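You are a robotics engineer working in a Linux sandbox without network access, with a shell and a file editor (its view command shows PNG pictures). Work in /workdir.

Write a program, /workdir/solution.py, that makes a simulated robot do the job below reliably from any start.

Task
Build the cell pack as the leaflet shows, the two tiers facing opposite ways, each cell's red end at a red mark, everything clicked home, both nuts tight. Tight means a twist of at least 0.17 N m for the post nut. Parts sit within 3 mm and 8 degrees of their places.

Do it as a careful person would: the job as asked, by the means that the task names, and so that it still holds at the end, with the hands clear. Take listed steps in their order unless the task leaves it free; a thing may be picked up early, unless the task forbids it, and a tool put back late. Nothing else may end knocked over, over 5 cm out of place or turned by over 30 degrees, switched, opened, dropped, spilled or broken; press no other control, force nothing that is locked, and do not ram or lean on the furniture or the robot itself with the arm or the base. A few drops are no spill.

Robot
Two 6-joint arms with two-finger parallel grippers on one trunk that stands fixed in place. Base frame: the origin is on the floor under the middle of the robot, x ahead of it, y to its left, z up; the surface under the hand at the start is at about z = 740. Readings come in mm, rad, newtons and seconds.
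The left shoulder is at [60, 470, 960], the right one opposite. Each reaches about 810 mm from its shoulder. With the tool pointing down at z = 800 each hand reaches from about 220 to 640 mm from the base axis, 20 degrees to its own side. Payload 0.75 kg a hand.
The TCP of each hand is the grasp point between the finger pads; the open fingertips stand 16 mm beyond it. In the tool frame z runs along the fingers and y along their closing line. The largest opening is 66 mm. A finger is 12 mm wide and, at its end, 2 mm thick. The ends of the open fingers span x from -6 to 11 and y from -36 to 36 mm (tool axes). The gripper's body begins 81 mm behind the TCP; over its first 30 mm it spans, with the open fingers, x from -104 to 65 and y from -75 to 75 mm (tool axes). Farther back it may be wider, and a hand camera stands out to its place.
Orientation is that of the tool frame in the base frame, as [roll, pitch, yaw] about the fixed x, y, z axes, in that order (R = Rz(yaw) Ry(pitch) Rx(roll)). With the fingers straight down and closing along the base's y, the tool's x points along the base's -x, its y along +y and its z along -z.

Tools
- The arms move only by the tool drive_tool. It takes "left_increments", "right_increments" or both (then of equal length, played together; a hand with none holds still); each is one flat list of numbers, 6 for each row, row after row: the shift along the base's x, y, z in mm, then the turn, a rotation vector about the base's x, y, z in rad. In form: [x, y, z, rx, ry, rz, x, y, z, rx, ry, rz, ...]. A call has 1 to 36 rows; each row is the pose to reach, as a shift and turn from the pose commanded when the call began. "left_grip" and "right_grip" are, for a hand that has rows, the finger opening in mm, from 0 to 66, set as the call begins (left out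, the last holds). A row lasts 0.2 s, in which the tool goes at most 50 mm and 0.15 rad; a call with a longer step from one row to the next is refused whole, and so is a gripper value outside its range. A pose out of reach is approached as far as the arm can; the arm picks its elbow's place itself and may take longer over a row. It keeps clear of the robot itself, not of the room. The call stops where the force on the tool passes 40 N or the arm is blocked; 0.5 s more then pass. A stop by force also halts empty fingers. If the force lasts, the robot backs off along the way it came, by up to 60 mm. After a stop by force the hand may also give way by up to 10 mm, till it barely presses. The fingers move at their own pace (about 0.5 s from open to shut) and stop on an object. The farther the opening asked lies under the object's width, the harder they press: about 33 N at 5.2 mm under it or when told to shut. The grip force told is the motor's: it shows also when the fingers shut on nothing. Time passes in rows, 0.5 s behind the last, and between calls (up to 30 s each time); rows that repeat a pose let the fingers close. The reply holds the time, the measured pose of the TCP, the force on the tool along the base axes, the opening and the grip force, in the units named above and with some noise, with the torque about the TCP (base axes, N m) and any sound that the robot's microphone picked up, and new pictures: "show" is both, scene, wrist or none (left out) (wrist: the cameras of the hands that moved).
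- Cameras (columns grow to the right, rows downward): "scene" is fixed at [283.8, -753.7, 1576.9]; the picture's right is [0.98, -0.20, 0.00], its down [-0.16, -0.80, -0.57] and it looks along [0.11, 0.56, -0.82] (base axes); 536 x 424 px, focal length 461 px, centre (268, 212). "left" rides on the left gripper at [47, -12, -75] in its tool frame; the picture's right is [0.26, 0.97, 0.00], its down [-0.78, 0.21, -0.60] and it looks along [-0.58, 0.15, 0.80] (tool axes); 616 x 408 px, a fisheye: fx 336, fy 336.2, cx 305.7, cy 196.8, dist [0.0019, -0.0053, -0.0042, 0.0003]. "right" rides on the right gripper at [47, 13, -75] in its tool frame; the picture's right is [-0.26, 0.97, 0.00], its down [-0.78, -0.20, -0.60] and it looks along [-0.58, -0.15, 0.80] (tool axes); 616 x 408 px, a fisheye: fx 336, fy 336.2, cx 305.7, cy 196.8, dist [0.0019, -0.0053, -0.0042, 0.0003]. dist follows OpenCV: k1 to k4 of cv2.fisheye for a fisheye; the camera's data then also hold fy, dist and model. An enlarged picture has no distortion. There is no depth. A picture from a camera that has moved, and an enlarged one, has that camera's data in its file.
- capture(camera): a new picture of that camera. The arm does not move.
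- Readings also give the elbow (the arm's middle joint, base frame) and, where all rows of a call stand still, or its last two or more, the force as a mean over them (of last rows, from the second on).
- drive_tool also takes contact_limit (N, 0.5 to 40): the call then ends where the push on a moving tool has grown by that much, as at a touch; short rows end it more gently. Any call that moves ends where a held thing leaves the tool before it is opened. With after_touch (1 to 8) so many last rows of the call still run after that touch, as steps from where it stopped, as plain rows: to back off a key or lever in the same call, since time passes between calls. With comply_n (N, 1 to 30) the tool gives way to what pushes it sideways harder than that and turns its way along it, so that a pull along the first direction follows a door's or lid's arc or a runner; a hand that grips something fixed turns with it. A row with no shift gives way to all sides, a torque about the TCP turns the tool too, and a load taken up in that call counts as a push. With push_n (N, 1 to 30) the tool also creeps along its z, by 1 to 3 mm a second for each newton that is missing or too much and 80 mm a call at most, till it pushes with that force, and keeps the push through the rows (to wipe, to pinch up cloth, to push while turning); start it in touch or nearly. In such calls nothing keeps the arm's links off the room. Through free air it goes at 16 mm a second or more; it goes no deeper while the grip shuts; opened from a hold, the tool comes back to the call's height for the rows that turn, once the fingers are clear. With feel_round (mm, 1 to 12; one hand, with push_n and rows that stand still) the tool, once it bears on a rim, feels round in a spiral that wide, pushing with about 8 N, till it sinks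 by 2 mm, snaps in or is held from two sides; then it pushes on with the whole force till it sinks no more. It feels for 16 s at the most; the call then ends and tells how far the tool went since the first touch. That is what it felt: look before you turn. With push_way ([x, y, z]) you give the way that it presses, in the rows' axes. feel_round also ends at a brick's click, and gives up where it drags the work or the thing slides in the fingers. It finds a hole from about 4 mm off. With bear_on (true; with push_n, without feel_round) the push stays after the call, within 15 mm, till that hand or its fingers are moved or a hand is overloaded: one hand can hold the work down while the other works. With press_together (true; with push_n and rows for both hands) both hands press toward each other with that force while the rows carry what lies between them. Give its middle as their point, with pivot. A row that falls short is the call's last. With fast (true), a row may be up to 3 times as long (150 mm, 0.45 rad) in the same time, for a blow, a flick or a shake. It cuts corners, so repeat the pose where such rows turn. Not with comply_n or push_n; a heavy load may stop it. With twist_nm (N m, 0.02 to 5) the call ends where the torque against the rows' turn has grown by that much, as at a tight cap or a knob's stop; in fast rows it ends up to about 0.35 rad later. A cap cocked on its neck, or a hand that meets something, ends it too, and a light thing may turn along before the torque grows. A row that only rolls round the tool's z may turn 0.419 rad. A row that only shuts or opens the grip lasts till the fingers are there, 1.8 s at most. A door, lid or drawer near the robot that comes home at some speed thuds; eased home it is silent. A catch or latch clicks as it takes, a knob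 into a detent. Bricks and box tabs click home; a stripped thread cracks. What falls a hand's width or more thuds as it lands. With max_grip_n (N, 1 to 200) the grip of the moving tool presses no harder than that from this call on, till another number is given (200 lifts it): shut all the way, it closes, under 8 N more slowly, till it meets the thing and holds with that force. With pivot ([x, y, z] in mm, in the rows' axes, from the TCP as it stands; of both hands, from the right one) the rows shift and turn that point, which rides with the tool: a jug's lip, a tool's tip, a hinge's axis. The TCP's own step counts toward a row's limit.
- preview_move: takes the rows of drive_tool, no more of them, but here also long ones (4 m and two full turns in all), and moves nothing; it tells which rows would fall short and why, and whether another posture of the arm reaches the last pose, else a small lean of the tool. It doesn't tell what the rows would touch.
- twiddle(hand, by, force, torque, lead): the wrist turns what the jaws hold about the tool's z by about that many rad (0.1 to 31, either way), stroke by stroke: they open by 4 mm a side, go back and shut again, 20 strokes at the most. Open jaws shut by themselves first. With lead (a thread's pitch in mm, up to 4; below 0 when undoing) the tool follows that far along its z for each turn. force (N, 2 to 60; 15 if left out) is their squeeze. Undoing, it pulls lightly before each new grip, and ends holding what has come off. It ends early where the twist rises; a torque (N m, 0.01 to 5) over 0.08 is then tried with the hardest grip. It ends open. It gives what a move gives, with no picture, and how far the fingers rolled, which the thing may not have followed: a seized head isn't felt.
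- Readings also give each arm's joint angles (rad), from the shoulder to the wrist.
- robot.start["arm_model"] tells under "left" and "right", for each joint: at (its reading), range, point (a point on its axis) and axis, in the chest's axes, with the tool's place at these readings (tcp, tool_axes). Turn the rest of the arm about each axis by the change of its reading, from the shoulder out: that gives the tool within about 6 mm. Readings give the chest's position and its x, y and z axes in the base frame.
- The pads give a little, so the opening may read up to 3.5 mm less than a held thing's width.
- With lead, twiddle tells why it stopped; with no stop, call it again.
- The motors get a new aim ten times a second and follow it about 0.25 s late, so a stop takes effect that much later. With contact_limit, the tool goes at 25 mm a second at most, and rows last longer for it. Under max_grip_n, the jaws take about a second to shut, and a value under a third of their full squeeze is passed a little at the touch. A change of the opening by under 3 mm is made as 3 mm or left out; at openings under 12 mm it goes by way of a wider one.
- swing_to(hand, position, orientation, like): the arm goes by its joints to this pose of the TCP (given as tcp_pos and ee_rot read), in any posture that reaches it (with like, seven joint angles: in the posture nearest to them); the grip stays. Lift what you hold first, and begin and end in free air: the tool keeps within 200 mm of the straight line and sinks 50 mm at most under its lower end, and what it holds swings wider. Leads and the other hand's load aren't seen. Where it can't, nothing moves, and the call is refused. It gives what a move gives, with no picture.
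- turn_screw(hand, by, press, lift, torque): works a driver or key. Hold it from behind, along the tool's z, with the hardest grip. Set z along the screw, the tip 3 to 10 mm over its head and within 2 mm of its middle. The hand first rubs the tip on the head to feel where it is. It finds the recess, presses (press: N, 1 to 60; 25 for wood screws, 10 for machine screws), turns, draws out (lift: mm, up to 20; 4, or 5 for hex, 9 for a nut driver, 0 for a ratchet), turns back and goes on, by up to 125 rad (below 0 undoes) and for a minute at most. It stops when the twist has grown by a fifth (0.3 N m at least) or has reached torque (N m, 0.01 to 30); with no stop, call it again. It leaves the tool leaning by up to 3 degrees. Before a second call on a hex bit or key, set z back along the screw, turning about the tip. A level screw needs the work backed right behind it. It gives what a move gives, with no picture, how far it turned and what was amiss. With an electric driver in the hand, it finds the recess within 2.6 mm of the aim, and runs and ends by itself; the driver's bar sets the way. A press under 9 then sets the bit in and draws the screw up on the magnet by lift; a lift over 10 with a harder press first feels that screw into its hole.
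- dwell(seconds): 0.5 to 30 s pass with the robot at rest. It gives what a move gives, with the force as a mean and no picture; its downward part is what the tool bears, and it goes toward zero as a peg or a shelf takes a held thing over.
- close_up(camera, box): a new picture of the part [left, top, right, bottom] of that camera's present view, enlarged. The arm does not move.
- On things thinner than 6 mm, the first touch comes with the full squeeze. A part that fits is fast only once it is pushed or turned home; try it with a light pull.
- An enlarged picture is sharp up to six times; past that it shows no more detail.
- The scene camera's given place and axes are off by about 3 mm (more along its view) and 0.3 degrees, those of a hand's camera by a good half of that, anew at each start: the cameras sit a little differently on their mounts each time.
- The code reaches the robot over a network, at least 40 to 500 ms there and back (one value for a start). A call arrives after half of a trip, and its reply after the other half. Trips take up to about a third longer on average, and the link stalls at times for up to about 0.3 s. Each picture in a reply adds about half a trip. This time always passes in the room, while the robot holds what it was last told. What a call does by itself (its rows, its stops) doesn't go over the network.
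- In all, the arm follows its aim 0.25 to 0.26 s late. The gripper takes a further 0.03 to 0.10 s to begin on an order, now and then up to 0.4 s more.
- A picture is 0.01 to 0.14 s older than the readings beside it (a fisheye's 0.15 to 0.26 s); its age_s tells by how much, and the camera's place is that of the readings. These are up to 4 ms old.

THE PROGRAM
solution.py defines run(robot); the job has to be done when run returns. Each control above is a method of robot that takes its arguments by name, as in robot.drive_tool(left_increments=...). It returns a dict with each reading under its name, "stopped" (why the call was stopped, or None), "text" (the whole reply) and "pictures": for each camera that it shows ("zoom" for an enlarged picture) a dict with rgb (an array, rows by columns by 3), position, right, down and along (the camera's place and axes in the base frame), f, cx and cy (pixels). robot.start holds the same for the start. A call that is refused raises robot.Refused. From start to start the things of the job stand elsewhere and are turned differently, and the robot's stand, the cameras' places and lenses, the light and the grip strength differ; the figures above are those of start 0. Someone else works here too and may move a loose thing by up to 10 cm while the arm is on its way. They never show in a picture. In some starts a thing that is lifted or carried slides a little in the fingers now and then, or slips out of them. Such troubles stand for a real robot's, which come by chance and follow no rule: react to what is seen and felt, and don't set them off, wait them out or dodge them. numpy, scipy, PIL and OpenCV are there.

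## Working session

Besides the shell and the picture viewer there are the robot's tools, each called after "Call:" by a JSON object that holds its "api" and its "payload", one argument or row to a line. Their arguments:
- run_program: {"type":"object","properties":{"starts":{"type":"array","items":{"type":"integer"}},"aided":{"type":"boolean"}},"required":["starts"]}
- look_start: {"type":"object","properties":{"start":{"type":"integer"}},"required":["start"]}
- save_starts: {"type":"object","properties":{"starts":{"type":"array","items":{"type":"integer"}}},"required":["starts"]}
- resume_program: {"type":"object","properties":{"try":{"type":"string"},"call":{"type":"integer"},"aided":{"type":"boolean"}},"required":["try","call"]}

Start 0 reads:
t: 0.0
left_tcp_pos: [343.3, 85.7, 1012.2]
left_ee_rot: [3.131, -0.011, 3.14]
left_force: [0.2, -0.6, 0.4]
left_wrist_torque: [-0.03, 0.0, 0.0]
left_finger_gap: 66.0
left_grip_force: 0.1
left_joint angles: [0.934, 0.435, 0.0, 1.121, 0.002, 1.602, 0.932]
left_elbow: [167.0, 324.9, 1207.0]
right_tcp_pos: [307.9, -175.2, 1087.2]
right_ee_rot: [-3.133, -0.005, 3.14]
right_force: [1.4, 0.0, 0.3]
right_wrist_torque: [0.0, 0.04, -0.02]
right_finger_gap: 66.0
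right_grip_force: 0.0
right_joint angles: [0.873, 0.099, 0.0, 1.356, -0.002, 1.696, 0.873]
right_elbow: [117.1, -402.1, 1253.0]
chest position: [-0.0, -0.1, 959.9]
chest axes: [[1.0, 0.0, 0.0], [0.0, 1.0, 0.0], [0.0, 0.0, 1.0]]
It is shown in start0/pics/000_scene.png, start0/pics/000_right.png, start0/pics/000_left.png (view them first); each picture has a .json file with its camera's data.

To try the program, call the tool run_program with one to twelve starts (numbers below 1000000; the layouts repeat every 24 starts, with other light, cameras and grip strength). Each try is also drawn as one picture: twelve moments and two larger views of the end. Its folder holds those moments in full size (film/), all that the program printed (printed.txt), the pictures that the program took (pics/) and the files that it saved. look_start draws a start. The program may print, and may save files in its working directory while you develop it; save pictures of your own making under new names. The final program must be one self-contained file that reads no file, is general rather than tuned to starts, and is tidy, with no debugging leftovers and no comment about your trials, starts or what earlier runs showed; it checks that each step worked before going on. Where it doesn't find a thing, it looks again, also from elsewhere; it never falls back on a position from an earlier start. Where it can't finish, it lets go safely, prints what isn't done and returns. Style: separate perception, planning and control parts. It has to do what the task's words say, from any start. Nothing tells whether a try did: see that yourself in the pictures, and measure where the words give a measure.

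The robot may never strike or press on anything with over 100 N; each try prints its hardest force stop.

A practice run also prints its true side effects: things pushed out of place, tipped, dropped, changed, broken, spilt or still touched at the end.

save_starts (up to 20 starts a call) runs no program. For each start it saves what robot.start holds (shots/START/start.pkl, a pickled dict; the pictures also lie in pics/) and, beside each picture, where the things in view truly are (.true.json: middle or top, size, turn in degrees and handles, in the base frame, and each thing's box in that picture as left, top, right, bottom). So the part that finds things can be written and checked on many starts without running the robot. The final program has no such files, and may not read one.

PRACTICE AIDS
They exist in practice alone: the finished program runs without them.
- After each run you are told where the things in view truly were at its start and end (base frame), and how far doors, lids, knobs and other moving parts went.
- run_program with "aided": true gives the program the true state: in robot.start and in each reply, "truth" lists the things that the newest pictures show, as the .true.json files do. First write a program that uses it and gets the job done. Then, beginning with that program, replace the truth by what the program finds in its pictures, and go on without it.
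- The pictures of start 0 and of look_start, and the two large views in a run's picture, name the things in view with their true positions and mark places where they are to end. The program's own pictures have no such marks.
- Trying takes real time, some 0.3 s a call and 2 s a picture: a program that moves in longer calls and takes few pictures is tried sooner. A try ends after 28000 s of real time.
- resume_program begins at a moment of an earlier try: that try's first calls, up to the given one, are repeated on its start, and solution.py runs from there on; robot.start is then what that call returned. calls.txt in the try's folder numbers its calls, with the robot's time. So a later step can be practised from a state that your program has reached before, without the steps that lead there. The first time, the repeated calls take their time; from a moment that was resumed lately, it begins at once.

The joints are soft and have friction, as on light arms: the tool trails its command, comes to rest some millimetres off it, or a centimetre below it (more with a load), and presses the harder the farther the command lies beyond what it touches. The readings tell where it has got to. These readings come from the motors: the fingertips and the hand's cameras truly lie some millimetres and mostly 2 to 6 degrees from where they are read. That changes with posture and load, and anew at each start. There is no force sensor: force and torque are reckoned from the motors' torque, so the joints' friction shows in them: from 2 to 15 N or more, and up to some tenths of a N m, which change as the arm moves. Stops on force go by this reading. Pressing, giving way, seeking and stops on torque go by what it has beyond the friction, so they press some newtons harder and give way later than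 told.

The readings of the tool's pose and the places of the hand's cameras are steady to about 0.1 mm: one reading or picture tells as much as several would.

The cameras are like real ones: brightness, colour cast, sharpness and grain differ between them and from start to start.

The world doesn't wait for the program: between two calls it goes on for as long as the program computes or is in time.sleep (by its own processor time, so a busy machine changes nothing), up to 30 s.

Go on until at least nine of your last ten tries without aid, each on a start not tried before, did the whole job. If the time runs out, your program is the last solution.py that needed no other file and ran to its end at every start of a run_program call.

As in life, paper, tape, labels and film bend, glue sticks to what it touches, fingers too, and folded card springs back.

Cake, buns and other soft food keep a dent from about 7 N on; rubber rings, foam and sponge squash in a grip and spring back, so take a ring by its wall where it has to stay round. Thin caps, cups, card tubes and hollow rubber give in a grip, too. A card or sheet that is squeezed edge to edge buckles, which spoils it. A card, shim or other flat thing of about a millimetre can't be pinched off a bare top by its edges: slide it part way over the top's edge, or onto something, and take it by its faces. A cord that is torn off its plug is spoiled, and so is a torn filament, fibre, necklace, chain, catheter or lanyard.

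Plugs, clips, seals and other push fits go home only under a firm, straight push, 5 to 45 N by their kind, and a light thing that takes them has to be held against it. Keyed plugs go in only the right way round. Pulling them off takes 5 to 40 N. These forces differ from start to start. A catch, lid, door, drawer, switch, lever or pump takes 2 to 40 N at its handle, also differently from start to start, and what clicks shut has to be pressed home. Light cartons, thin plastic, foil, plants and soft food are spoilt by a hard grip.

```bash
cd /workdir; ls -laR . | head -50; nproc; free -g; python3 -c "import cv2, scipy, numpy; print(cv2.__version__, scipy.__version__, numpy.__version__)"; pip list 2>/dev/null
```

```text
.:
total 16
drwxr-xr-x  4 agent agent 4096 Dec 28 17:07 .
drwxr-xr-x 22 root  root  4096 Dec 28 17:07 ..
drwxr-xr-x  2 agent agent 4096 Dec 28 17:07 pics
drwxr-xr-x  3 agent agent 4096 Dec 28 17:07 start0

./pics:
total 8
drwxr-xr-x 2 agent agent 4096 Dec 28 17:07 .
drwxr-xr-x 4 agent agent 4096 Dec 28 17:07 ..

./start0:
total 12
drwxr-xr-x 3 agent agent 4096 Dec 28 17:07 .
drwxr-xr-x 4 agent agent 4096 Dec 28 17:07 ..
drwxr-xr-x 2 agent agent 4096 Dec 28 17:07 pics

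./start0/pics:
total 1128
drwxr-xr-x 2 agent agent   4096 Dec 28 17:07 .
drwxr-xr-x 3 agent agent   4096 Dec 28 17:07 ..
-rw-r--r-- 1 agent agent    270 Jan  1  1970 000_left.json
-rw-r--r-- 1 agent agent 378971 Jan  1  1970 000_left.png
-rw-r--r-- 1 agent agent    273 Jan  1  1970 000_right.json
-rw-r--r-- 1 agent agent 383905 Jan  1  1970 000_right.png
-rw-r--r-- 1 agent agent    194 Jan  1  1970 000_scene.json
-rw-r--r-- 1 agent agent 365731 Jan  1  1970 000_scene.png
2
               total        used        free      shared  buff/cache   available
Mem:               3           0           3           0           0           3
Swap:              0           0           0
4.12.0 1.16.1 2.3.5
```

View /workdir/start0/pics/000_scene.png

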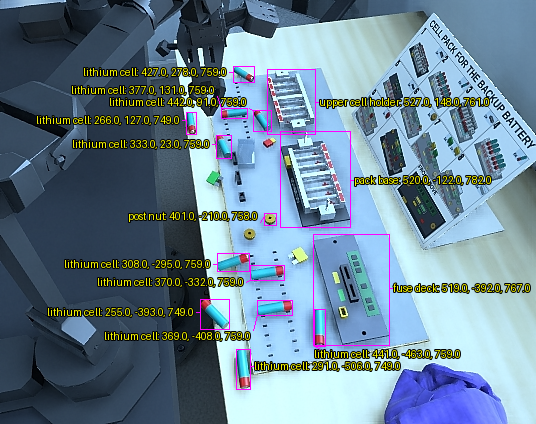

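View /workdir/start0/pics/000_right.png

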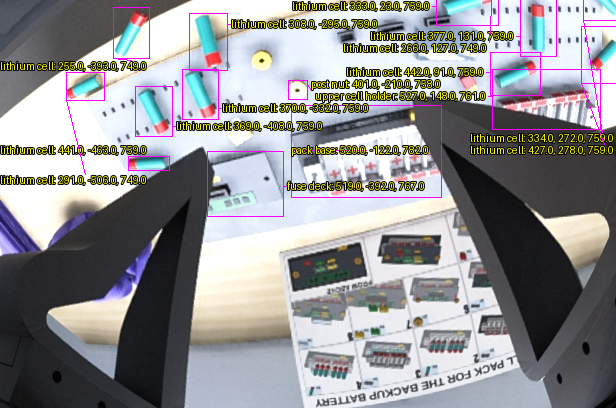

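View /workdir/start0/pics/000_left.png

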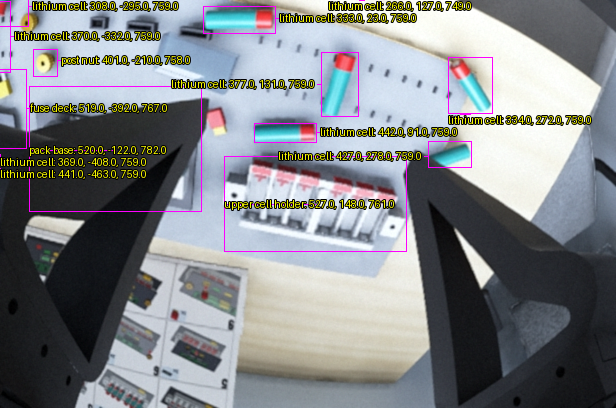

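Call:
{"api": "save_starts", "payload": {
  "starts": [0,1,2,3,4,5,6,7,8,9,10,11]
}}

```text
shots/0: start.pkl, pics/000_scene.true.json, pics/000_right.true.json, pics/000_left.true.json
shots/1: start.pkl, pics/000_scene.true.json, pics/000_right.true.json, pics/000_left.true.json
shots/2: start.pkl, pics/000_scene.true.json, pics/000_right.true.json, pics/000_left.true.json
shots/3: start.pkl, pics/000_scene.true.json, pics/000_right.true.json, pics/000_left.true.json
shots/4: start.pkl, pics/000_scene.true.json, pics/000_right.true.json, pics/000_left.true.json
shots/5: start.pkl, pics/000_scene.true.json, pics/000_right.true.json, pics/000_left.true.json
shots/6: start.pkl, pics/000_scene.true.json, pics/000_right.true.json, pics/000_left.true.json
shots/7: start.pkl, pics/000_scene.true.json, pics/000_right.true.json, pics/000_left.true.json
shots/8: start.pkl, pics/000_scene.true.json, pics/000_right.true.json, pics/000_left.true.json
shots/9: start.pkl, pics/000_scene.true.json, pics/000_right.true.json, pics/000_left.true.json
shots/10: start.pkl, pics/000_scene.true.json, pics/000_right.true.json, pics/000_left.true.json
shots/11: start.pkl, pics/000_scene.true.json, pics/000_right.true.json, pics/000_left.true.json
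```

```bash
cd /workdir; cat start0/pics/*.json; ls -R shots | head -40
```

```text
{"position": [296.8, 72.1, 1087.0], "right": [-0.2542, 0.967, 0.0144], "down": [0.7817, 0.1967, 0.5917], "along": [0.5694, 0.1616, -0.806], "f": 336.0, "cx": 305.7, "cy": 196.8, "fy": 336.2, "dist": [0.0019, -0.0053, -0.0042, 0.0003], "model": "fisheye", "age_s": 0.234}{"position": [261.2, -162.2, 1162.6], "right": [0.2566, 0.9665, -0.0095], "down": [0.7784, -0.2008, 0.5949], "along": [0.573, -0.16, -0.8038], "f": 336.0, "cx": 305.7, "cy": 196.8, "fy": 336.2, "dist": [0.0019, -0.0053, -0.0042, 0.0003], "model": "fisheye", "age_s": 0.213}{"position": [283.8, -753.7, 1576.9], "right": [0.9803, -0.1975, 0.0], "down": [-0.162, -0.8041, -0.572], "along": [0.113, 0.5607, -0.8202], "f": 460.7, "cx": 268.0, "cy": 212.0, "age_s": 0.023}shots:
0
1
10
11
2
3
4
5
6
7
8
9

shots/0:
pics
start.pkl

shots/0/pics:
000_left.json
000_left.png
000_left.true.json
000_right.json
000_right.png
000_right.true.json
000_scene.json
000_scene.png
000_scene.true.json

shots/1:
pics
start.pkl

shots/1/pics:
000_left.json
000_left.png
000_left.true.json
000_right.json
000_right.png
000_right.true.json
```

```bash
cd /workdir; cat shots/0/pics/000_scene.true.json; echo; python3 -c "
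import pickle
d=pickle.load(open('shots/0/start.pkl','rb'))
for k,v in d.items():
    if k=='pictures':
        for c,p in v.items(): print(c,{a:(b if a!='rgb' else b.shape) for a,b in p.items()})
    else: print(k,repr(v))
"
```

```text
{"time_s": 0.0, "things": [{"name": "pack base", "centre": [520.0, -122.0, 782.0], "size": [236.0, 106.0, 64.0], "yaw": -91.0, "tilt": 0, "foot_top_z": [750.0, 814.0], "box": [280, 131, 350, 227]}, {"name": "upper cell holder", "centre": [527.0, 148.0, 761.0], "size": [222.0, 88.0, 23.0], "yaw": 89.0, "tilt": 0, "foot_top_z": [750.0, 773.0], "box": [267, 69, 315, 134]}, {"name": "fuse deck", "centre": [519.0, -392.0, 767.0], "size": [222.0, 88.0, 19.0], "yaw": -91.0, "tilt": 0, "foot_top_z": [758.0, 777.0], "box": [313, 234, 389, 345]}, {"name": "lithium cell", "centre": [333.0, 23.0, 759.0], "size": [18.0, 65.0, 18.0], "yaw": 10.0, "tilt": 11, "foot_top_z": [748.0, 770.0], "box": [216, 135, 231, 158]}, {"name": "lithium cell", "centre": [442.0, 91.0, 759.0], "size": [18.0, 65.0, 18.0], "yaw": 15.0, "tilt": 11, "foot_top_z": [748.0, 770.0], "box": [253, 110, 271, 131]}, {"name": "lithium cell", "centre": [377.0, 131.0, 759.0], "size": [18.0, 65.0, 18.0], "yaw": 89.0, "tilt": 2, "foot_top_z": [750.0, 769.0], "box": [221, 108, 247, 118]}, {"name": "lithium cell", "centre": [266.0, 127.0, 749.0], "size": [18.0, 65.0, 18.0], "yaw": 0.0, "tilt": 102, "foot_top_z": [738.0, 760.0], "box": [186, 112, 196, 134]}, {"name": "lithium cell", "centre": [334.0, 272.0, 759.0], "size": [18.0, 65.0, 18.0], "yaw": 149.0, "tilt": 11, "foot_top_z": [748.0, 770.0]}, {"name": "lithium cell", "centre": [427.0, 278.0, 759.0], "size": [18.0, 65.0, 18.0], "yaw": -144.0, "tilt": 11, "foot_top_z": [748.0, 770.0], "box": [233, 66, 254, 82]}, {"name": "lithium cell",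 "centre": [308.0, -295.0, 759.0], "size": [18.0, 65.0, 18.0], "yaw": -87.0, "tilt": 21, "foot_top_z": [738.0, 779.0], "box": [217, 253, 249, 271]}, {"name": "lithium cell", "centre": [370.0, -332.0, 759.0], "size": [18.0, 65.0, 18.0], "yaw": -91.0, "tilt": 2, "foot_top_z": [750.0, 769.0], "box": [250, 265, 284, 280]}, {"name": "lithium cell", "centre": [255.0, -393.0, 749.0], "size": [18.0, 65.0, 18.0], "yaw": 32.0, "tilt": 33, "foot_top_z": [736.0, 762.0], "box": [200, 299, 229, 329]}, {"name": "lithium cell", "centre": [369.0, -408.0, 759.0], "size": [18.0, 65.0, 18.0], "yaw": -91.0, "tilt": 2, "foot_top_z": [750.0, 769.0], "box": [257, 300, 292, 315]}, {"name": "lithium cell", "centre": [441.0, -463.0, 759.0], "size": [18.0, 65.0, 18.0], "yaw": 166.0, "tilt": 11, "foot_top_z": [748.0, 770.0], "box": [314, 309, 325, 346]}, {"name": "lithium cell", "centre": [291.0, -506.0, 749.0], "size": [18.0, 65.0, 18.0], "yaw": 177.0, "tilt": 34, "foot_top_z": [736.0, 762.0], "box": [236, 349, 250, 389]}, {"name": "post nut", "centre": [401.0, -210.0, 758.0], "size": [24.0, 23.0, 17.0], "yaw": 174.0, "tilt": 0, "foot_top_z": [750.0, 767.0], "box": [264, 213, 276, 225]}]}
stopped None
text 't: 0.0\nleft_tcp_pos: [343.3, 85.7, 1012.2]\nleft_ee_rot: [3.131, -0.011, 3.14]\nleft_force: [0.2, -0.6, 0.4]\nleft_wrist_torque: [-0.03, 0.0, 0.0]\nleft_finger_gap: 66.0\nleft_grip_force: 0.1\nleft_joint angles: [0.934, 0.435, 0.0, 1.121, 0.002, 1.602, 0.932]\nleft_elbow: [167.0, 324.9, 1207.0]\nright_tcp_pos: [307.9, -175.2, 1087.2]\nright_ee_rot: [-3.133, -0.005, 3.14]\nright_force: [1.4, 0.0, 0.3]\nright_wrist_torque: [0.0, 0.04, -0.02]\nright_finger_gap: 66.0\nright_grip_force: 0.0\nright_joint angles: [0.873, 0.099, 0.0, 1.356, -0.002, 1.696, 0.873]\nright_elbow: [117.1, -402.1, 1253.0]\nchest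 position: [-0.0, -0.1, 959.9]\nchest axes: [[1.0, 0.0, 0.0], [0.0, 1.0, 0.0], [0.0, 0.0, 1.0]]'
t 0.0
left_tcp_pos [343.3, 85.7, 1012.2]
left_ee_rot [3.131, -0.011, 3.14]
left_force [0.2, -0.6, 0.4]
left_wrist_torque [-0.03, 0.0, 0.0]
left_finger_gap 66.0
left_grip_force 0.1
left_joint angles [0.934, 0.435, 0.0, 1.121, 0.002, 1.602, 0.932]
left_elbow [167.0, 324.9, 1207.0]
right_tcp_pos [307.9, -175.2, 1087.2]
right_ee_rot [-3.133, -0.005, 3.14]
right_force [1.4, 0.0, 0.3]
right_wrist_torque [0.0, 0.04, -0.02]
right_finger_gap 66.0
right_grip_force 0.0
right_joint angles [0.873, 0.099, 0.0, 1.356, -0.002, 1.696, 0.873]
right_elbow [117.1, -402.1, 1253.0]
chest position [-0.0, -0.1, 959.9]
chest axes [[1.0, 0.0, 0.0], [0.0, 1.0, 0.0], [0.0, 0.0, 1.0]]
scene {'position': array([ 283.8, -753.7, 1576.9]), 'right': array([ 0.9803, -0.1975,  0.    ]), 'down': array([-0.162 , -0.8041, -0.572 ]), 'along': array([ 0.113 ,  0.5607, -0.8202]), 'f': 460.7, 'cx': 268.0, 'cy': 212.0, 'age_s': 0.023, 'rgb': (424, 536, 3)}
right {'position': array([ 261.2, -162.2, 1162.6]), 'right': array([ 0.2566,  0.9665, -0.0095]), 'down': array([ 0.7784, -0.2008,  0.5949]), 'along': array([ 0.573 , -0.16  , -0.8038]), 'f': 336.0, 'cx': 305.7, 'cy': 196.8, 'fy': 336.2, 'dist': array([ 0.0019, -0.0053, -0.0042,  0.0003]), 'model': 'fisheye', 'age_s': 0.213, 'rgb': (408, 616, 3)}
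left {'position': array([ 296.8,   72.1, 1087. ]), 'right': array([-0.2542,  0.967 ,  0.0144]), 'down': array([0.7817, 0.1967, 0.5917]), 'along': array([ 0.5694,  0.1616, -0.806 ]), 'f': 336.0, 'cx': 305.7, 'cy': 196.8, 'fy': 336.2, 'dist': array([ 0.0019, -0.0053, -0.0042,  0.0003]), 'model': 'fisheye', 'age_s': 0.234, 'rgb': (408, 616, 3)}
arm_model {'left': {'at': [0.93445, 0.43476, 0.0, 1.1198, 0.00192, 1.60239, 0.93201], 'range': [[-3.05433, 3.05433], [-1.81514, 1.22173], [0.0, 0.0], [0.03491, 3.10669], [-3.05433, 3.05433], [-1.8326, 2.19911], [-3.05433, 3.05433]], 'point': [[60.0, 470.0, -48.0], [60.0, 470.0, 0.0], [60.0, 470.0, 0.0], [167.2, 324.9, 247.0], [286.0, 164.1, 250.3], [345.4, 83.7, 251.9], [344.3, 84.9, 147.2]], 'axis': [[0.0, 0.0, -1.0], [0.8042, 0.5943, 0.0], [0.0, 0.0, 0.0], [0.8042, 0.5943, 0.0], [-0.5942, 0.8041, -0.0163], [0.8043, 0.5943, -0.002], [0.0107, -0.0112, 0.9999]], 'slides': [False, False, False, False, False, False, False], 'tcp': [343.4, 85.9, 52.2], 'tool_axes': [[-1.0, 0.0016, 0.0099], [0.0018, 0.9999, 0.0111], [-0.0099, 0.0112, -0.9999]]}, 'right': {'at': [0.87232, 0.10001, 0.0, 1.35577, -0.00157, 1.69698, 0.87232], 'range': [[-3.05433, 3.05433], [-1.81514, 1.22173], [0.0, 0.0], [0.03491, 3.10669], [-3.05433, 3.05433], [-1.8326, 2.19911], [-3.05433, 3.05433]], 'point': [[60.0, -470.0, -48.1], [60.0, -470.0, 0.0], [60.0, -470.0, 0.0], [117.4, -401.7, 292.6], [245.1, -249.5, 315.5], [309.0, -173.4, 327.0], [308.4, -174.4, 222.3]], 'axis': [[0.0, 0.0, 1.0], [-0.7659, 0.643, 0.0], [0.0, 0.0, 0.0], [-0.7659, 0.643, 0.0], [0.6388, 0.7608, 0.1148], [-0.7657, 0.6432, -0.0015], [-0.006, -0.0096, -0.9999]], 'slides': [False, False, False, False, False, False, False], 'tcp': [307.9, -175.4, 127.3], 'tool_axes': [[-1.0, 0.0009, 0.0052], [0.0008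, 1.0, -0.0096], [-0.0052, -0.0096, -0.9999]]}}
```

Call:
{"api": "save_starts", "payload": {
  "starts": [12,13,14,15,16,17,18,19,20,21,22,23]
}}

```text
shots/12: start.pkl, pics/000_scene.true.json, pics/000_right.true.json, pics/000_left.true.json
shots/13: start.pkl, pics/000_scene.true.json, pics/000_right.true.json, pics/000_left.true.json
shots/14: start.pkl, pics/000_scene.true.json, pics/000_right.true.json, pics/000_left.true.json
shots/15: start.pkl, pics/000_scene.true.json, pics/000_right.true.json, pics/000_left.true.json
shots/16: start.pkl, pics/000_scene.true.json, pics/000_right.true.json, pics/000_left.true.json
shots/17: start.pkl, pics/000_scene.true.json, pics/000_right.true.json, pics/000_left.true.json
shots/18: start.pkl, pics/000_scene.true.json, pics/000_right.true.json, pics/000_left.true.json
shots/19: start.pkl, pics/000_scene.true.json, pics/000_right.true.json, pics/000_left.true.json
shots/20: start.pkl, pics/000_scene.true.json, pics/000_right.true.json, pics/000_left.true.json
shots/21: start.pkl, pics/000_scene.true.json, pics/000_right.true.json, pics/000_left.true.json
shots/22: start.pkl, pics/000_scene.true.json, pics/000_right.true.json, pics/000_left.true.json
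shots/23: start.pkl, pics/000_scene.true.json, pics/000_right.true.json, pics/000_left.true.json
```

```bash
cd /workdir; mkdir -p v; python3 -c "
import cv2, numpy as np
for g in range(4):
    ims=[cv2.imread(f'shots/{i}/pics/000_scene.png') for i in range(g*6,g*6+6)]
    for i,im in enumerate(ims): cv2.putText(im,str(g*6+i),(5,25),0,0.9,(0,255,255),2)
    cv2.imwrite(f'v/sheet{g}.png',np.vstack([np.hstack(ims[:3]),np.hstack(ims[3:])]))
im=cv2.imread('shots/0/pics/000_scene.png'); cv2.imwrite('v/a.png',cv2.resize(im,None,fx=3,fy=3,interpolation=cv2.INTER_CUBIC))
"
```

```text
(no output)
```

View /workdir/v/sheet0.png

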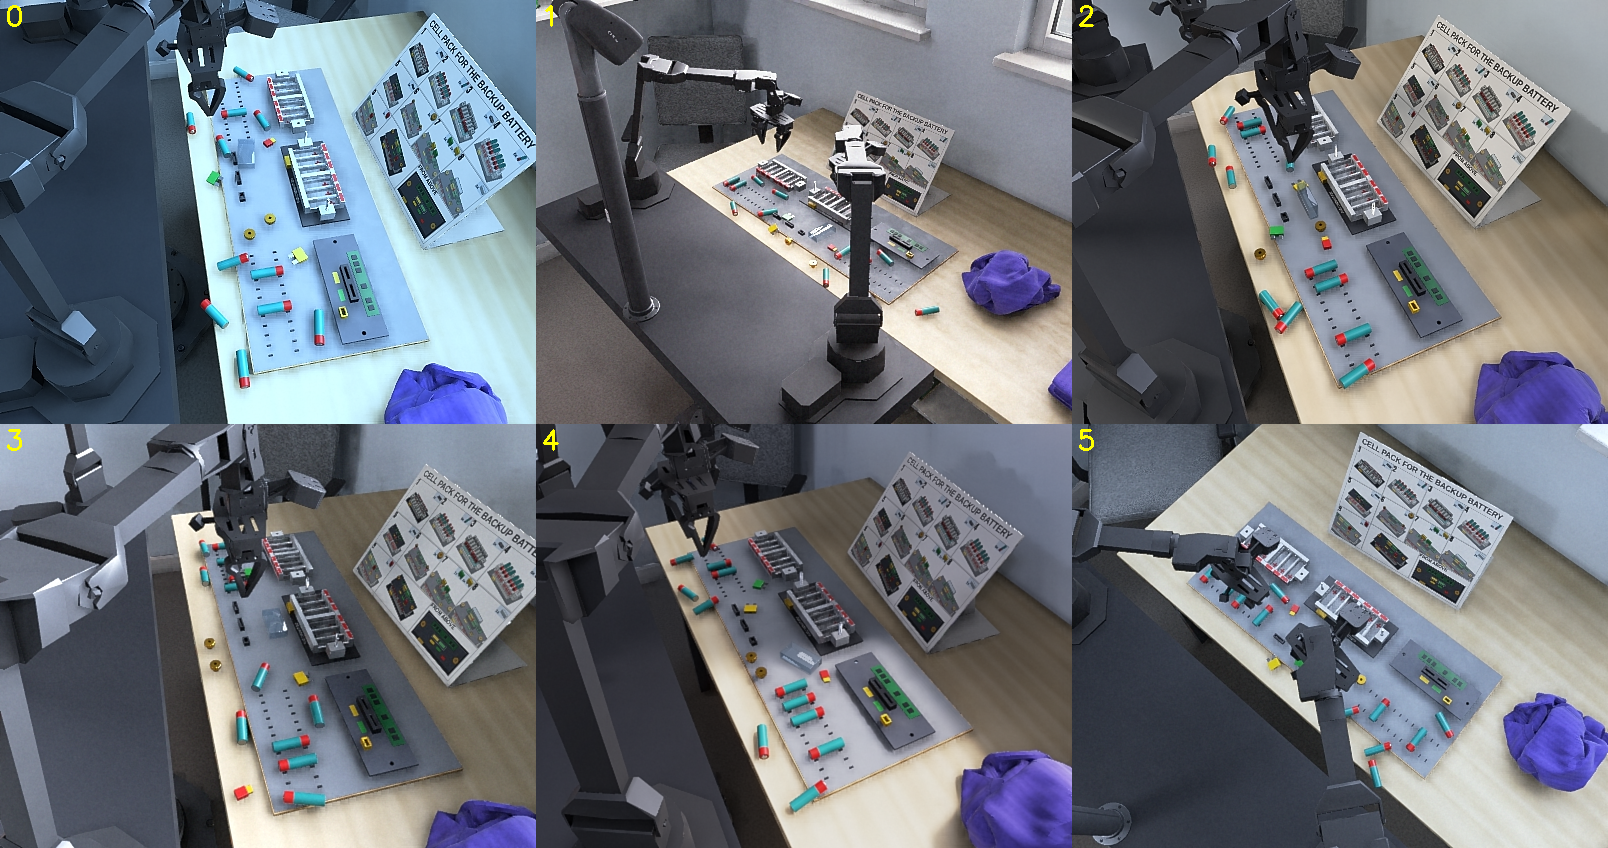

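View /workdir/v/sheet1.png

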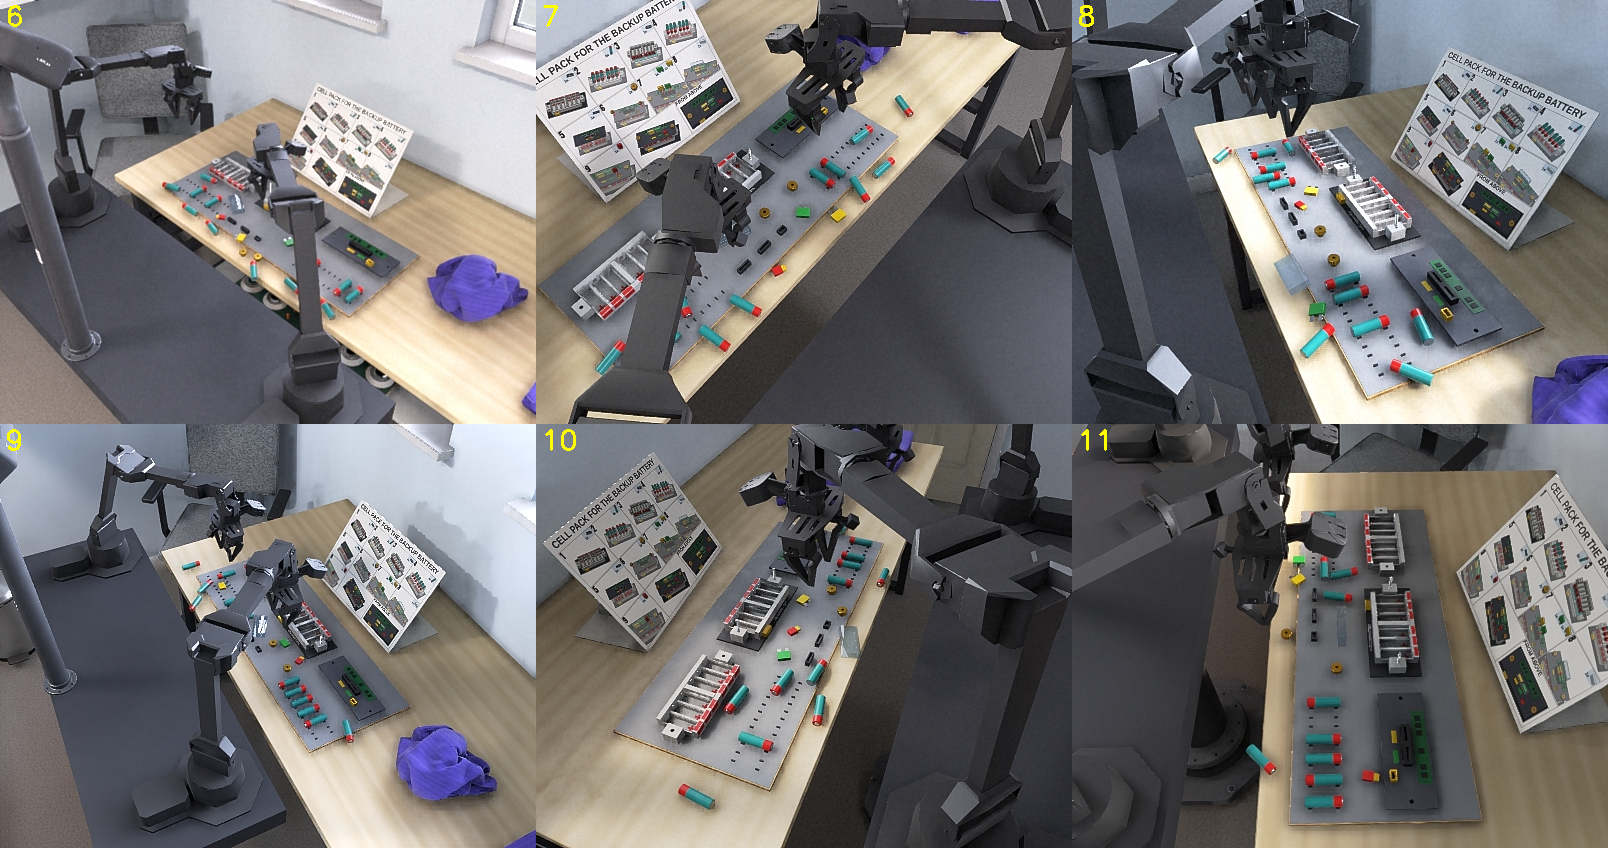

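View /workdir/v/sheet2.png

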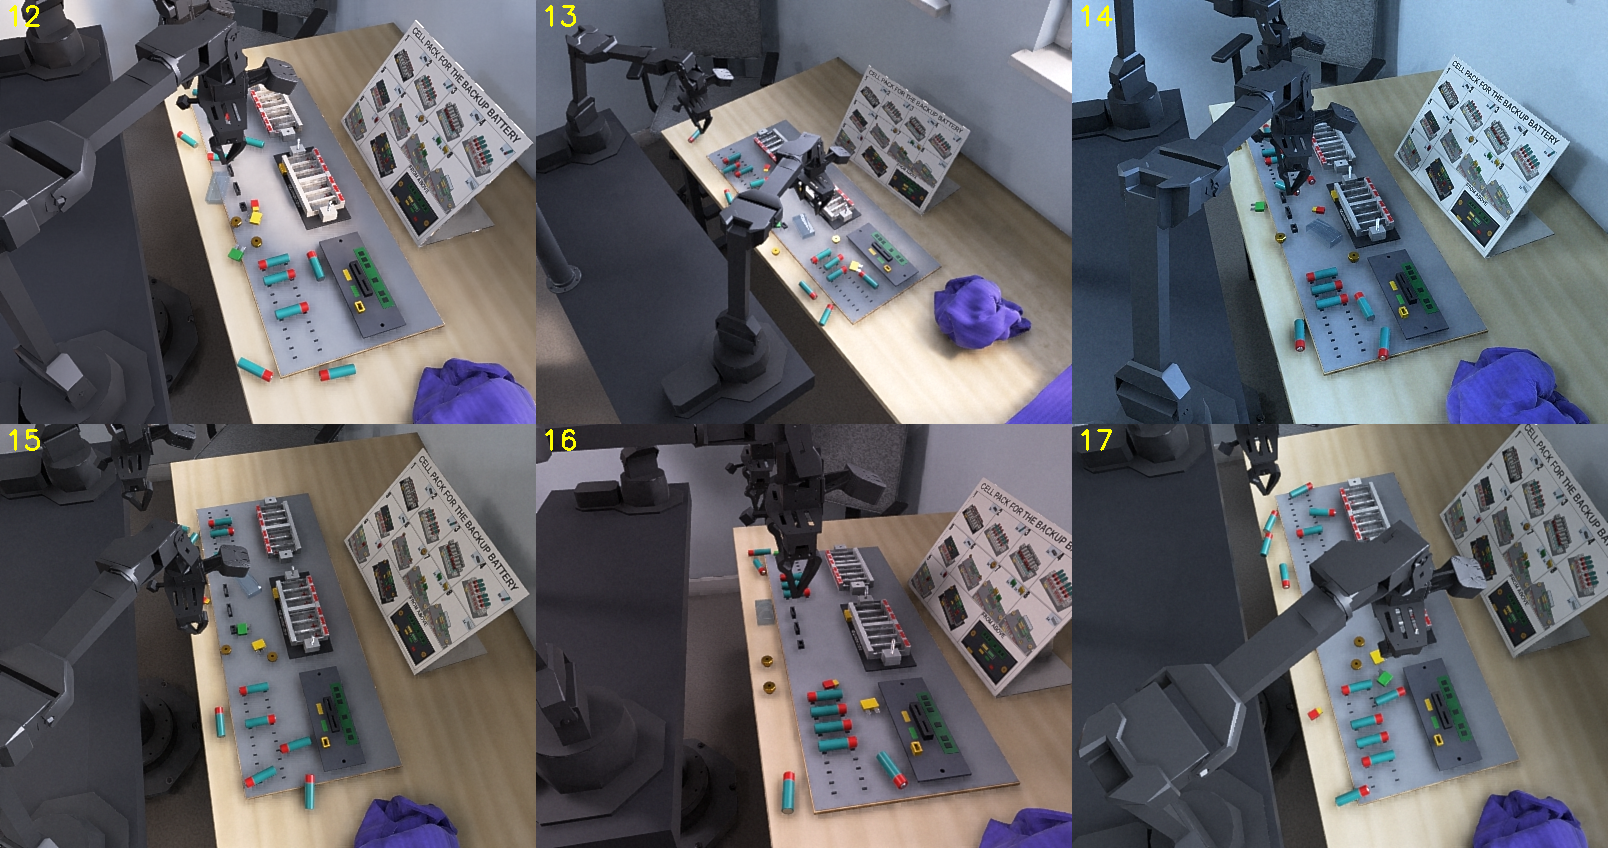

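View /workdir/v/sheet3.png

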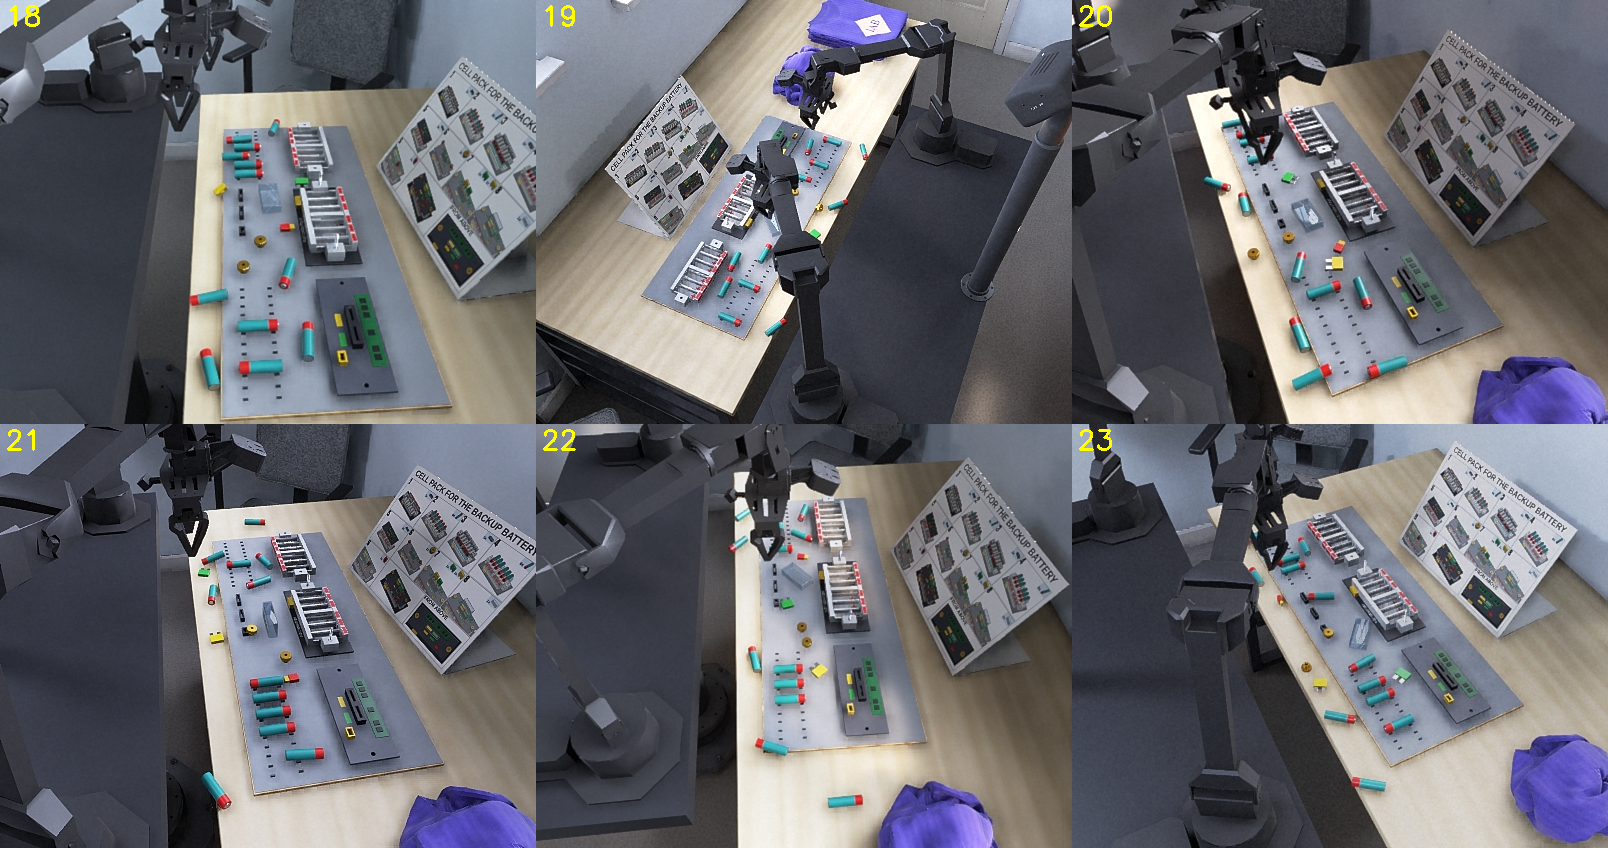

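```bash
cd /workdir; python3 -c "
import json,pickle
for i in range(24):
    th={}
    for c in ['scene','left','right']:
        for t in json.load(open(f'shots/{i}/pics/000_{c}.true.json'))['things']:
            th[(t['name'],tuple(t['centre']))]=t
    d=pickle.load(open(f'shots/{i}/start.pkl','rb'))
    print(i,[(k[0][:6],k[1],t['yaw']) for k,t in th.items() if k[0]!='lithium cell'],sum(k[0]=='lithium cell' for k in th), d['left_tcp_pos'],d['right_tcp_pos'],d['chest position'])
"
```

```text
0 [('pack b', (520.0, -122.0, 782.0), -91.0), ('upper ', (527.0, 148.0, 761.0), 89.0), ('fuse d', (519.0, -392.0, 767.0), -91.0), ('post n', (401.0, -210.0, 758.0), 174.0)] 12 [343.3, 85.7, 1012.2] [307.9, -175.2, 1087.2] [-0.0, -0.1, 959.9]
1 [('pack b', (527.0, 53.0, 782.0), -89.0), ('upper ', (525.0, 323.0, 761.0), 91.0), ('fuse d', (534.0, -217.0, 767.0), -89.0), ('post n', (306.0, 33.0, 751.0), 90.0)] 12 [374.4, 185.0, 1004.4] [391.0, -146.9, 966.5] [0.0, 0.1, 960.1]
2 [('pack b', (526.0, -103.0, 782.0), -89.0), ('upper ', (523.0, 167.0, 761.0), 91.0), ('fuse d', (534.0, -373.0, 767.0), -89.0), ('post n', (420.0, -180.0, 758.0), -148.0)] 12 [280.7, 71.2, 1083.1] [349.6, -230.4, 1056.5] [0.0, 0.1, 960.0]
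3 [('pack b', (524.0, 44.0, 782.0), -90.0), ('upper ', (525.0, 314.0, 761.0), 90.0), ('fuse d', (529.0, -226.0, 767.0), -90.0), ('post n', (281.0, 43.0, 748.0), -90.0)] 12 [357.9, 216.3, 1063.5] [322.8, -145.4, 1053.8] [-0.2, 0.1, 960.0]
4 [('pack b', (527.0, -54.0, 782.0), -91.0), ('upper ', (534.0, 216.0, 761.0), 89.0), ('fuse d', (526.0, -324.0, 767.0), -91.0), ('post n', (337.0, -116.0, 758.0), 18.0)] 12 [339.1, 103.3, 1042.4] [261.4, -125.5, 1078.2] [-0.1, -0.1, 960.0]
5 [('pack b', (528.0, -57.0, 782.0), -89.0), ('upper ', (526.0, 213.0, 761.0), 91.0), ('fuse d', (536.0, -327.0, 767.0), -89.0), ('post n', (352.0, -112.0, 758.0), -77.0)] 12 [339.5, 99.6, 990.8] [309.5, -172.5, 1061.8] [0.1, -0.1, 960.0]
6 [('pack b', (571.0, 54.0, 782.0), -91.0), ('upper ', (576.0, 323.0, 761.0), 89.0), ('fuse d', (571.0, -216.0, 767.0), -91.0), ('post n', (333.0, 29.0, 748.0), 104.0)] 12 [435.2, 387.1, 1020.1] [347.6, -66.7, 991.8] [-0.1, -0.1, 959.9]
7 [('pack b', (562.0, -100.0, 782.0), -90.0), ('upper ', (565.0, 170.0, 761.0), 90.0), ('fuse d', (565.0, -370.0, 767.0), -90.0), ('post n', (449.0, -120.0, 758.0), 130.0)] 12 [343.5, 85.1, 1006.9] [363.2, -208.5, 1049.2] [0.2, 0.3, 959.9]
8 [('pack b', (531.0, -44.0, 782.0), -90.0), ('upper ', (535.0, 226.0, 761.0), 90.0), ('fuse d', (534.0, -314.0, 767.0), -90.0), ('post n', (400.0, -71.0, 758.0), 27.0)] 12 [332.5, 122.3, 999.2] [307.9, -175.7, 1080.4] [0.0, 0.0, 960.0]
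9 [('pack b', (528.0, -42.0, 782.0), -89.0), ('upper ', (526.0, 228.0, 761.0), 91.0), ('fuse d', (535.0, -312.0, 767.0), -89.0), ('post n', (409.0, -63.0, 758.0), -30.0)] 12 [340.6, 97.8, 1031.6] [349.8, -229.0, 1056.7] [0.1, -0.1, 959.9]
10 [('pack b', (562.0, 50.0, 782.0), -90.0), ('upper ', (565.0, 320.0, 761.0), 90.0), ('fuse d', (565.0, -220.0, 767.0), -90.0), ('post n', (374.0, -16.0, 758.0), -21.0)] 12 [364.3, 205.9, 1054.7] [337.9, -106.2, 1039.2] [0.1, 0.0, 960.2]
11 [('pack b', (565.0, -76.0, 782.0), -90.0), ('upper ', (569.0, 194.0, 761.0), 90.0), ('fuse d', (567.0, -346.0, 767.0), -90.0), ('post n', (338.0, -80.0, 748.0), -153.0)] 12 [350.4, 49.9, 1019.1] [341.9, -240.6, 1062.0] [0.1, 0.1, 959.9]
12 [('pack b', (574.0, -103.0, 782.0), -90.0), ('upper ', (577.0, 167.0, 761.0), 90.0), ('fuse d', (578.0, -373.0, 767.0), -90.0), ('post n', (380.0, -160.0, 758.0), 79.0)] 12 [346.7, 72.3, 999.3] [364.0, -205.9, 1044.6] [0.1, -0.1, 960.1]
13 [('pack b', (576.0, -111.0, 782.0), -90.0), ('upper ', (578.0, 159.0, 761.0), 90.0), ('fuse d', (580.0, -381.0, 767.0), -90.0), ('post n', (335.0, -193.0, 748.0), 132.0)] 12 [275.3, 91.3, 1075.1] [402.8, -261.8, 990.4] [-0.1, -0.1, 959.8]
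14 [('pack b', (530.0, 34.0, 782.0), -90.0), ('upper ', (534.0, 304.0, 761.0), 90.0), ('fuse d', (533.0, -236.0, 767.0), -90.0), ('post n', (325.0, -8.0, 758.0), 45.0)] 12 [378.1, 178.9, 1001.5] [333.4, -119.9, 1015.6] [0.2, -0.1, 960.0]
15 [('pack b', (569.0, -14.0, 782.0), -89.0), ('upper ', (568.0, 256.0, 761.0), 91.0), ('fuse d', (576.0, -284.0, 767.0), -89.0), ('post n', (378.0, -86.0, 758.0), -148.0)] 12 [270.0, 107.6, 1076.4] [330.7, -125.0, 988.9] [-0.0, 0.0, 959.9]
16 [('pack b', (579.0, -161.0, 782.0), -91.0), ('upper ', (585.0, 109.0, 761.0), 89.0), ('fuse d', (579.0, -431.0, 767.0), -91.0), ('post n', (336.0, -211.0, 748.0), 45.0)] 12 [352.9, 23.6, 988.2] [366.7, -395.8, 1059.8] [0.1, -0.1, 960.1]
17 [('pack b', (522.0, -70.0, 782.0), -89.0), ('upper ', (519.0, 200.0, 761.0), 91.0), ('fuse d', (530.0, -339.0, 767.0), -89.0), ('post n', (410.0, -149.0, 758.0), 96.0)] 12 [279.7, 76.3, 1059.5] [404.4, -285.3, 1064.6] [-0.2, -0.1, 960.0]
18 [('pack b', (516.0, 22.0, 782.0), -91.0), ('upper ', (524.0, 292.0, 761.0), 89.0), ('fuse d', (515.0, -248.0, 767.0), -91.0), ('post n', (382.0, -30.0, 758.0), -16.0)] 12 [310.3, 170.2, 1048.2] [272.6, -98.7, 1081.6] [-0.2, 0.0, 960.0]
19 [('pack b', (527.0, -32.0, 782.0), -89.0), ('upper ', (527.0, 238.0, 761.0), 91.0), ('fuse d', (533.0, -302.0, 767.0), -89.0), ('post n', (312.0, -125.0, 751.0), -78.0)] 12 [335.9, 112.3, 1038.8] [361.5, -209.9, 1046.4] [0.2, 0.0, 960.0]
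20 [('pack b', (525.0, -58.0, 782.0), -89.0), ('upper ', (523.0, 212.0, 761.0), 91.0), ('fuse d', (534.0, -327.0, 767.0), -89.0), ('post n', (360.0, -126.0, 758.0), -89.0)] 12 [326.7, 138.0, 1054.9] [324.9, -141.1, 1017.7] [0.1, -0.1, 959.9]
21 [('pack b', (524.0, 35.0, 782.0), -91.0), ('upper ', (531.0, 305.0, 761.0), 89.0), ('fuse d', (523.0, -235.0, 767.0), -91.0), ('post n', (371.0, 18.0, 759.0), 155.0)] 12 [313.2, 165.6, 1075.0] [267.0, -113.3, 1077.2] [-0.1, 0.0, 960.1]
22 [('pack b', (520.0, -80.0, 782.0), -91.0), ('upper ', (530.0, 190.0, 761.0), 89.0), ('fuse d', (517.0, -350.0, 767.0), -91.0), ('post n', (409.0, -178.0, 758.0), -100.0)] 12 [342.6, 90.7, 1039.4] [345.8, -235.2, 1084.3] [-0.2, -0.1, 960.0]
23 [('pack b', (576.0, -34.0, 782.0), -89.0), ('upper ', (573.0, 236.0, 761.0), 91.0), ('fuse d', (584.0, -304.0, 767.0), -89.0), ('post n', (409.0, -75.0, 758.0), -130.0)] 12 [366.4, 202.3, 1007.2] [271.2, -102.7, 1078.0] [-0.1, 0.2, 959.9]
```

```bash
cd /workdir; mkdir -p dev; cat > dev/base0.py <<'EOF'
import numpy as np, cv2, pickle
from scipy.spatial.transform import Rotation as Rot
def Rm(rpy): return Rot.from_euler('xyz',rpy).as_matrix()
DOWN=np.diag([-1.,1,-1])
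def Rz(a): return Rot.from_rotvec([0,0,a]).as_matrix()
def Ry(a): return Rot.from_rotvec([0,a,0]).as_matrix()
def Rx(a): return Rot.from_rotvec([a,0,0]).as_matrix()
class A:
    def __init__(s,robot,h):
        s.r=robot;s.h=h;s.last=robot.start
        s.p=np.array(robot.start[h+'_tcp_pos']);s.R=Rm(robot.start[h+'_ee_rot'])
    def go(s,p,R=None,step=40,hold=2,**kw):
        R=s.R if R is None else R
        d=np.array(p,float)-s.p; w=Rot.from_matrix(R@s.R.T).as_rotvec()
        n=int(max(1,np.ceil(np.linalg.norm(d)/step),np.ceil(np.linalg.norm(w)/0.14)))
        rows=[np.r_[d,w]*min(1,(i+1)/n) for i in range(n+hold)]
        s.last=s.r.drive_tool(**{s.h+'_increments':[float(x) for x in np.ravel(rows)]},**kw)
        s.p=np.array(p,float);s.R=R
        print(s.h,'cmd',np.round(s.p,1),'got',s.last[s.h+'_tcp_pos'],np.round(np.degrees(Rot.from_matrix(Rm(s.last[s.h+'_ee_rot'])@R.T).as_rotvec()),2),s.last[s.h+'_force'],s.last['stopped'])
        return s.last
EOF
cat dev/base0.py > solution.py; cat >> solution.py <<'EOF'
def run(robot):
    L=A(robot,'left');R=A(robot,'right')
    L.go([340,250,1010],DOWN)
    r=R.go([500,-150,960],Ry(-0.45)@DOWN,show='both')
    print(r['text'])
    print({k:v for k,v in r.items() if k not in('pictures','text')})
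    for box in ([150,0,460,204],):
        r=robot.close_up(camera='right',box=box)
        print(r['text'])
        print({k:(v if k!='rgb' else v.shape) for k,v in r['pictures']['zoom'].items()})
    R.go([500,-150,1000],Ry(-0.15)@DOWN,show='wrist')
    R.go([500,-150,1000],Ry(0.1)@DOWN,show='wrist')
    R.go([500,-122,900],DOWN,show='wrist')
    R.go([400,-122,900],DOWN,show='wrist')
    R.go([520,-392,880],DOWN,show='wrist')
    L.go([527,148,880],DOWN,show='wrist')
EOF
```

```text
(no output)
```

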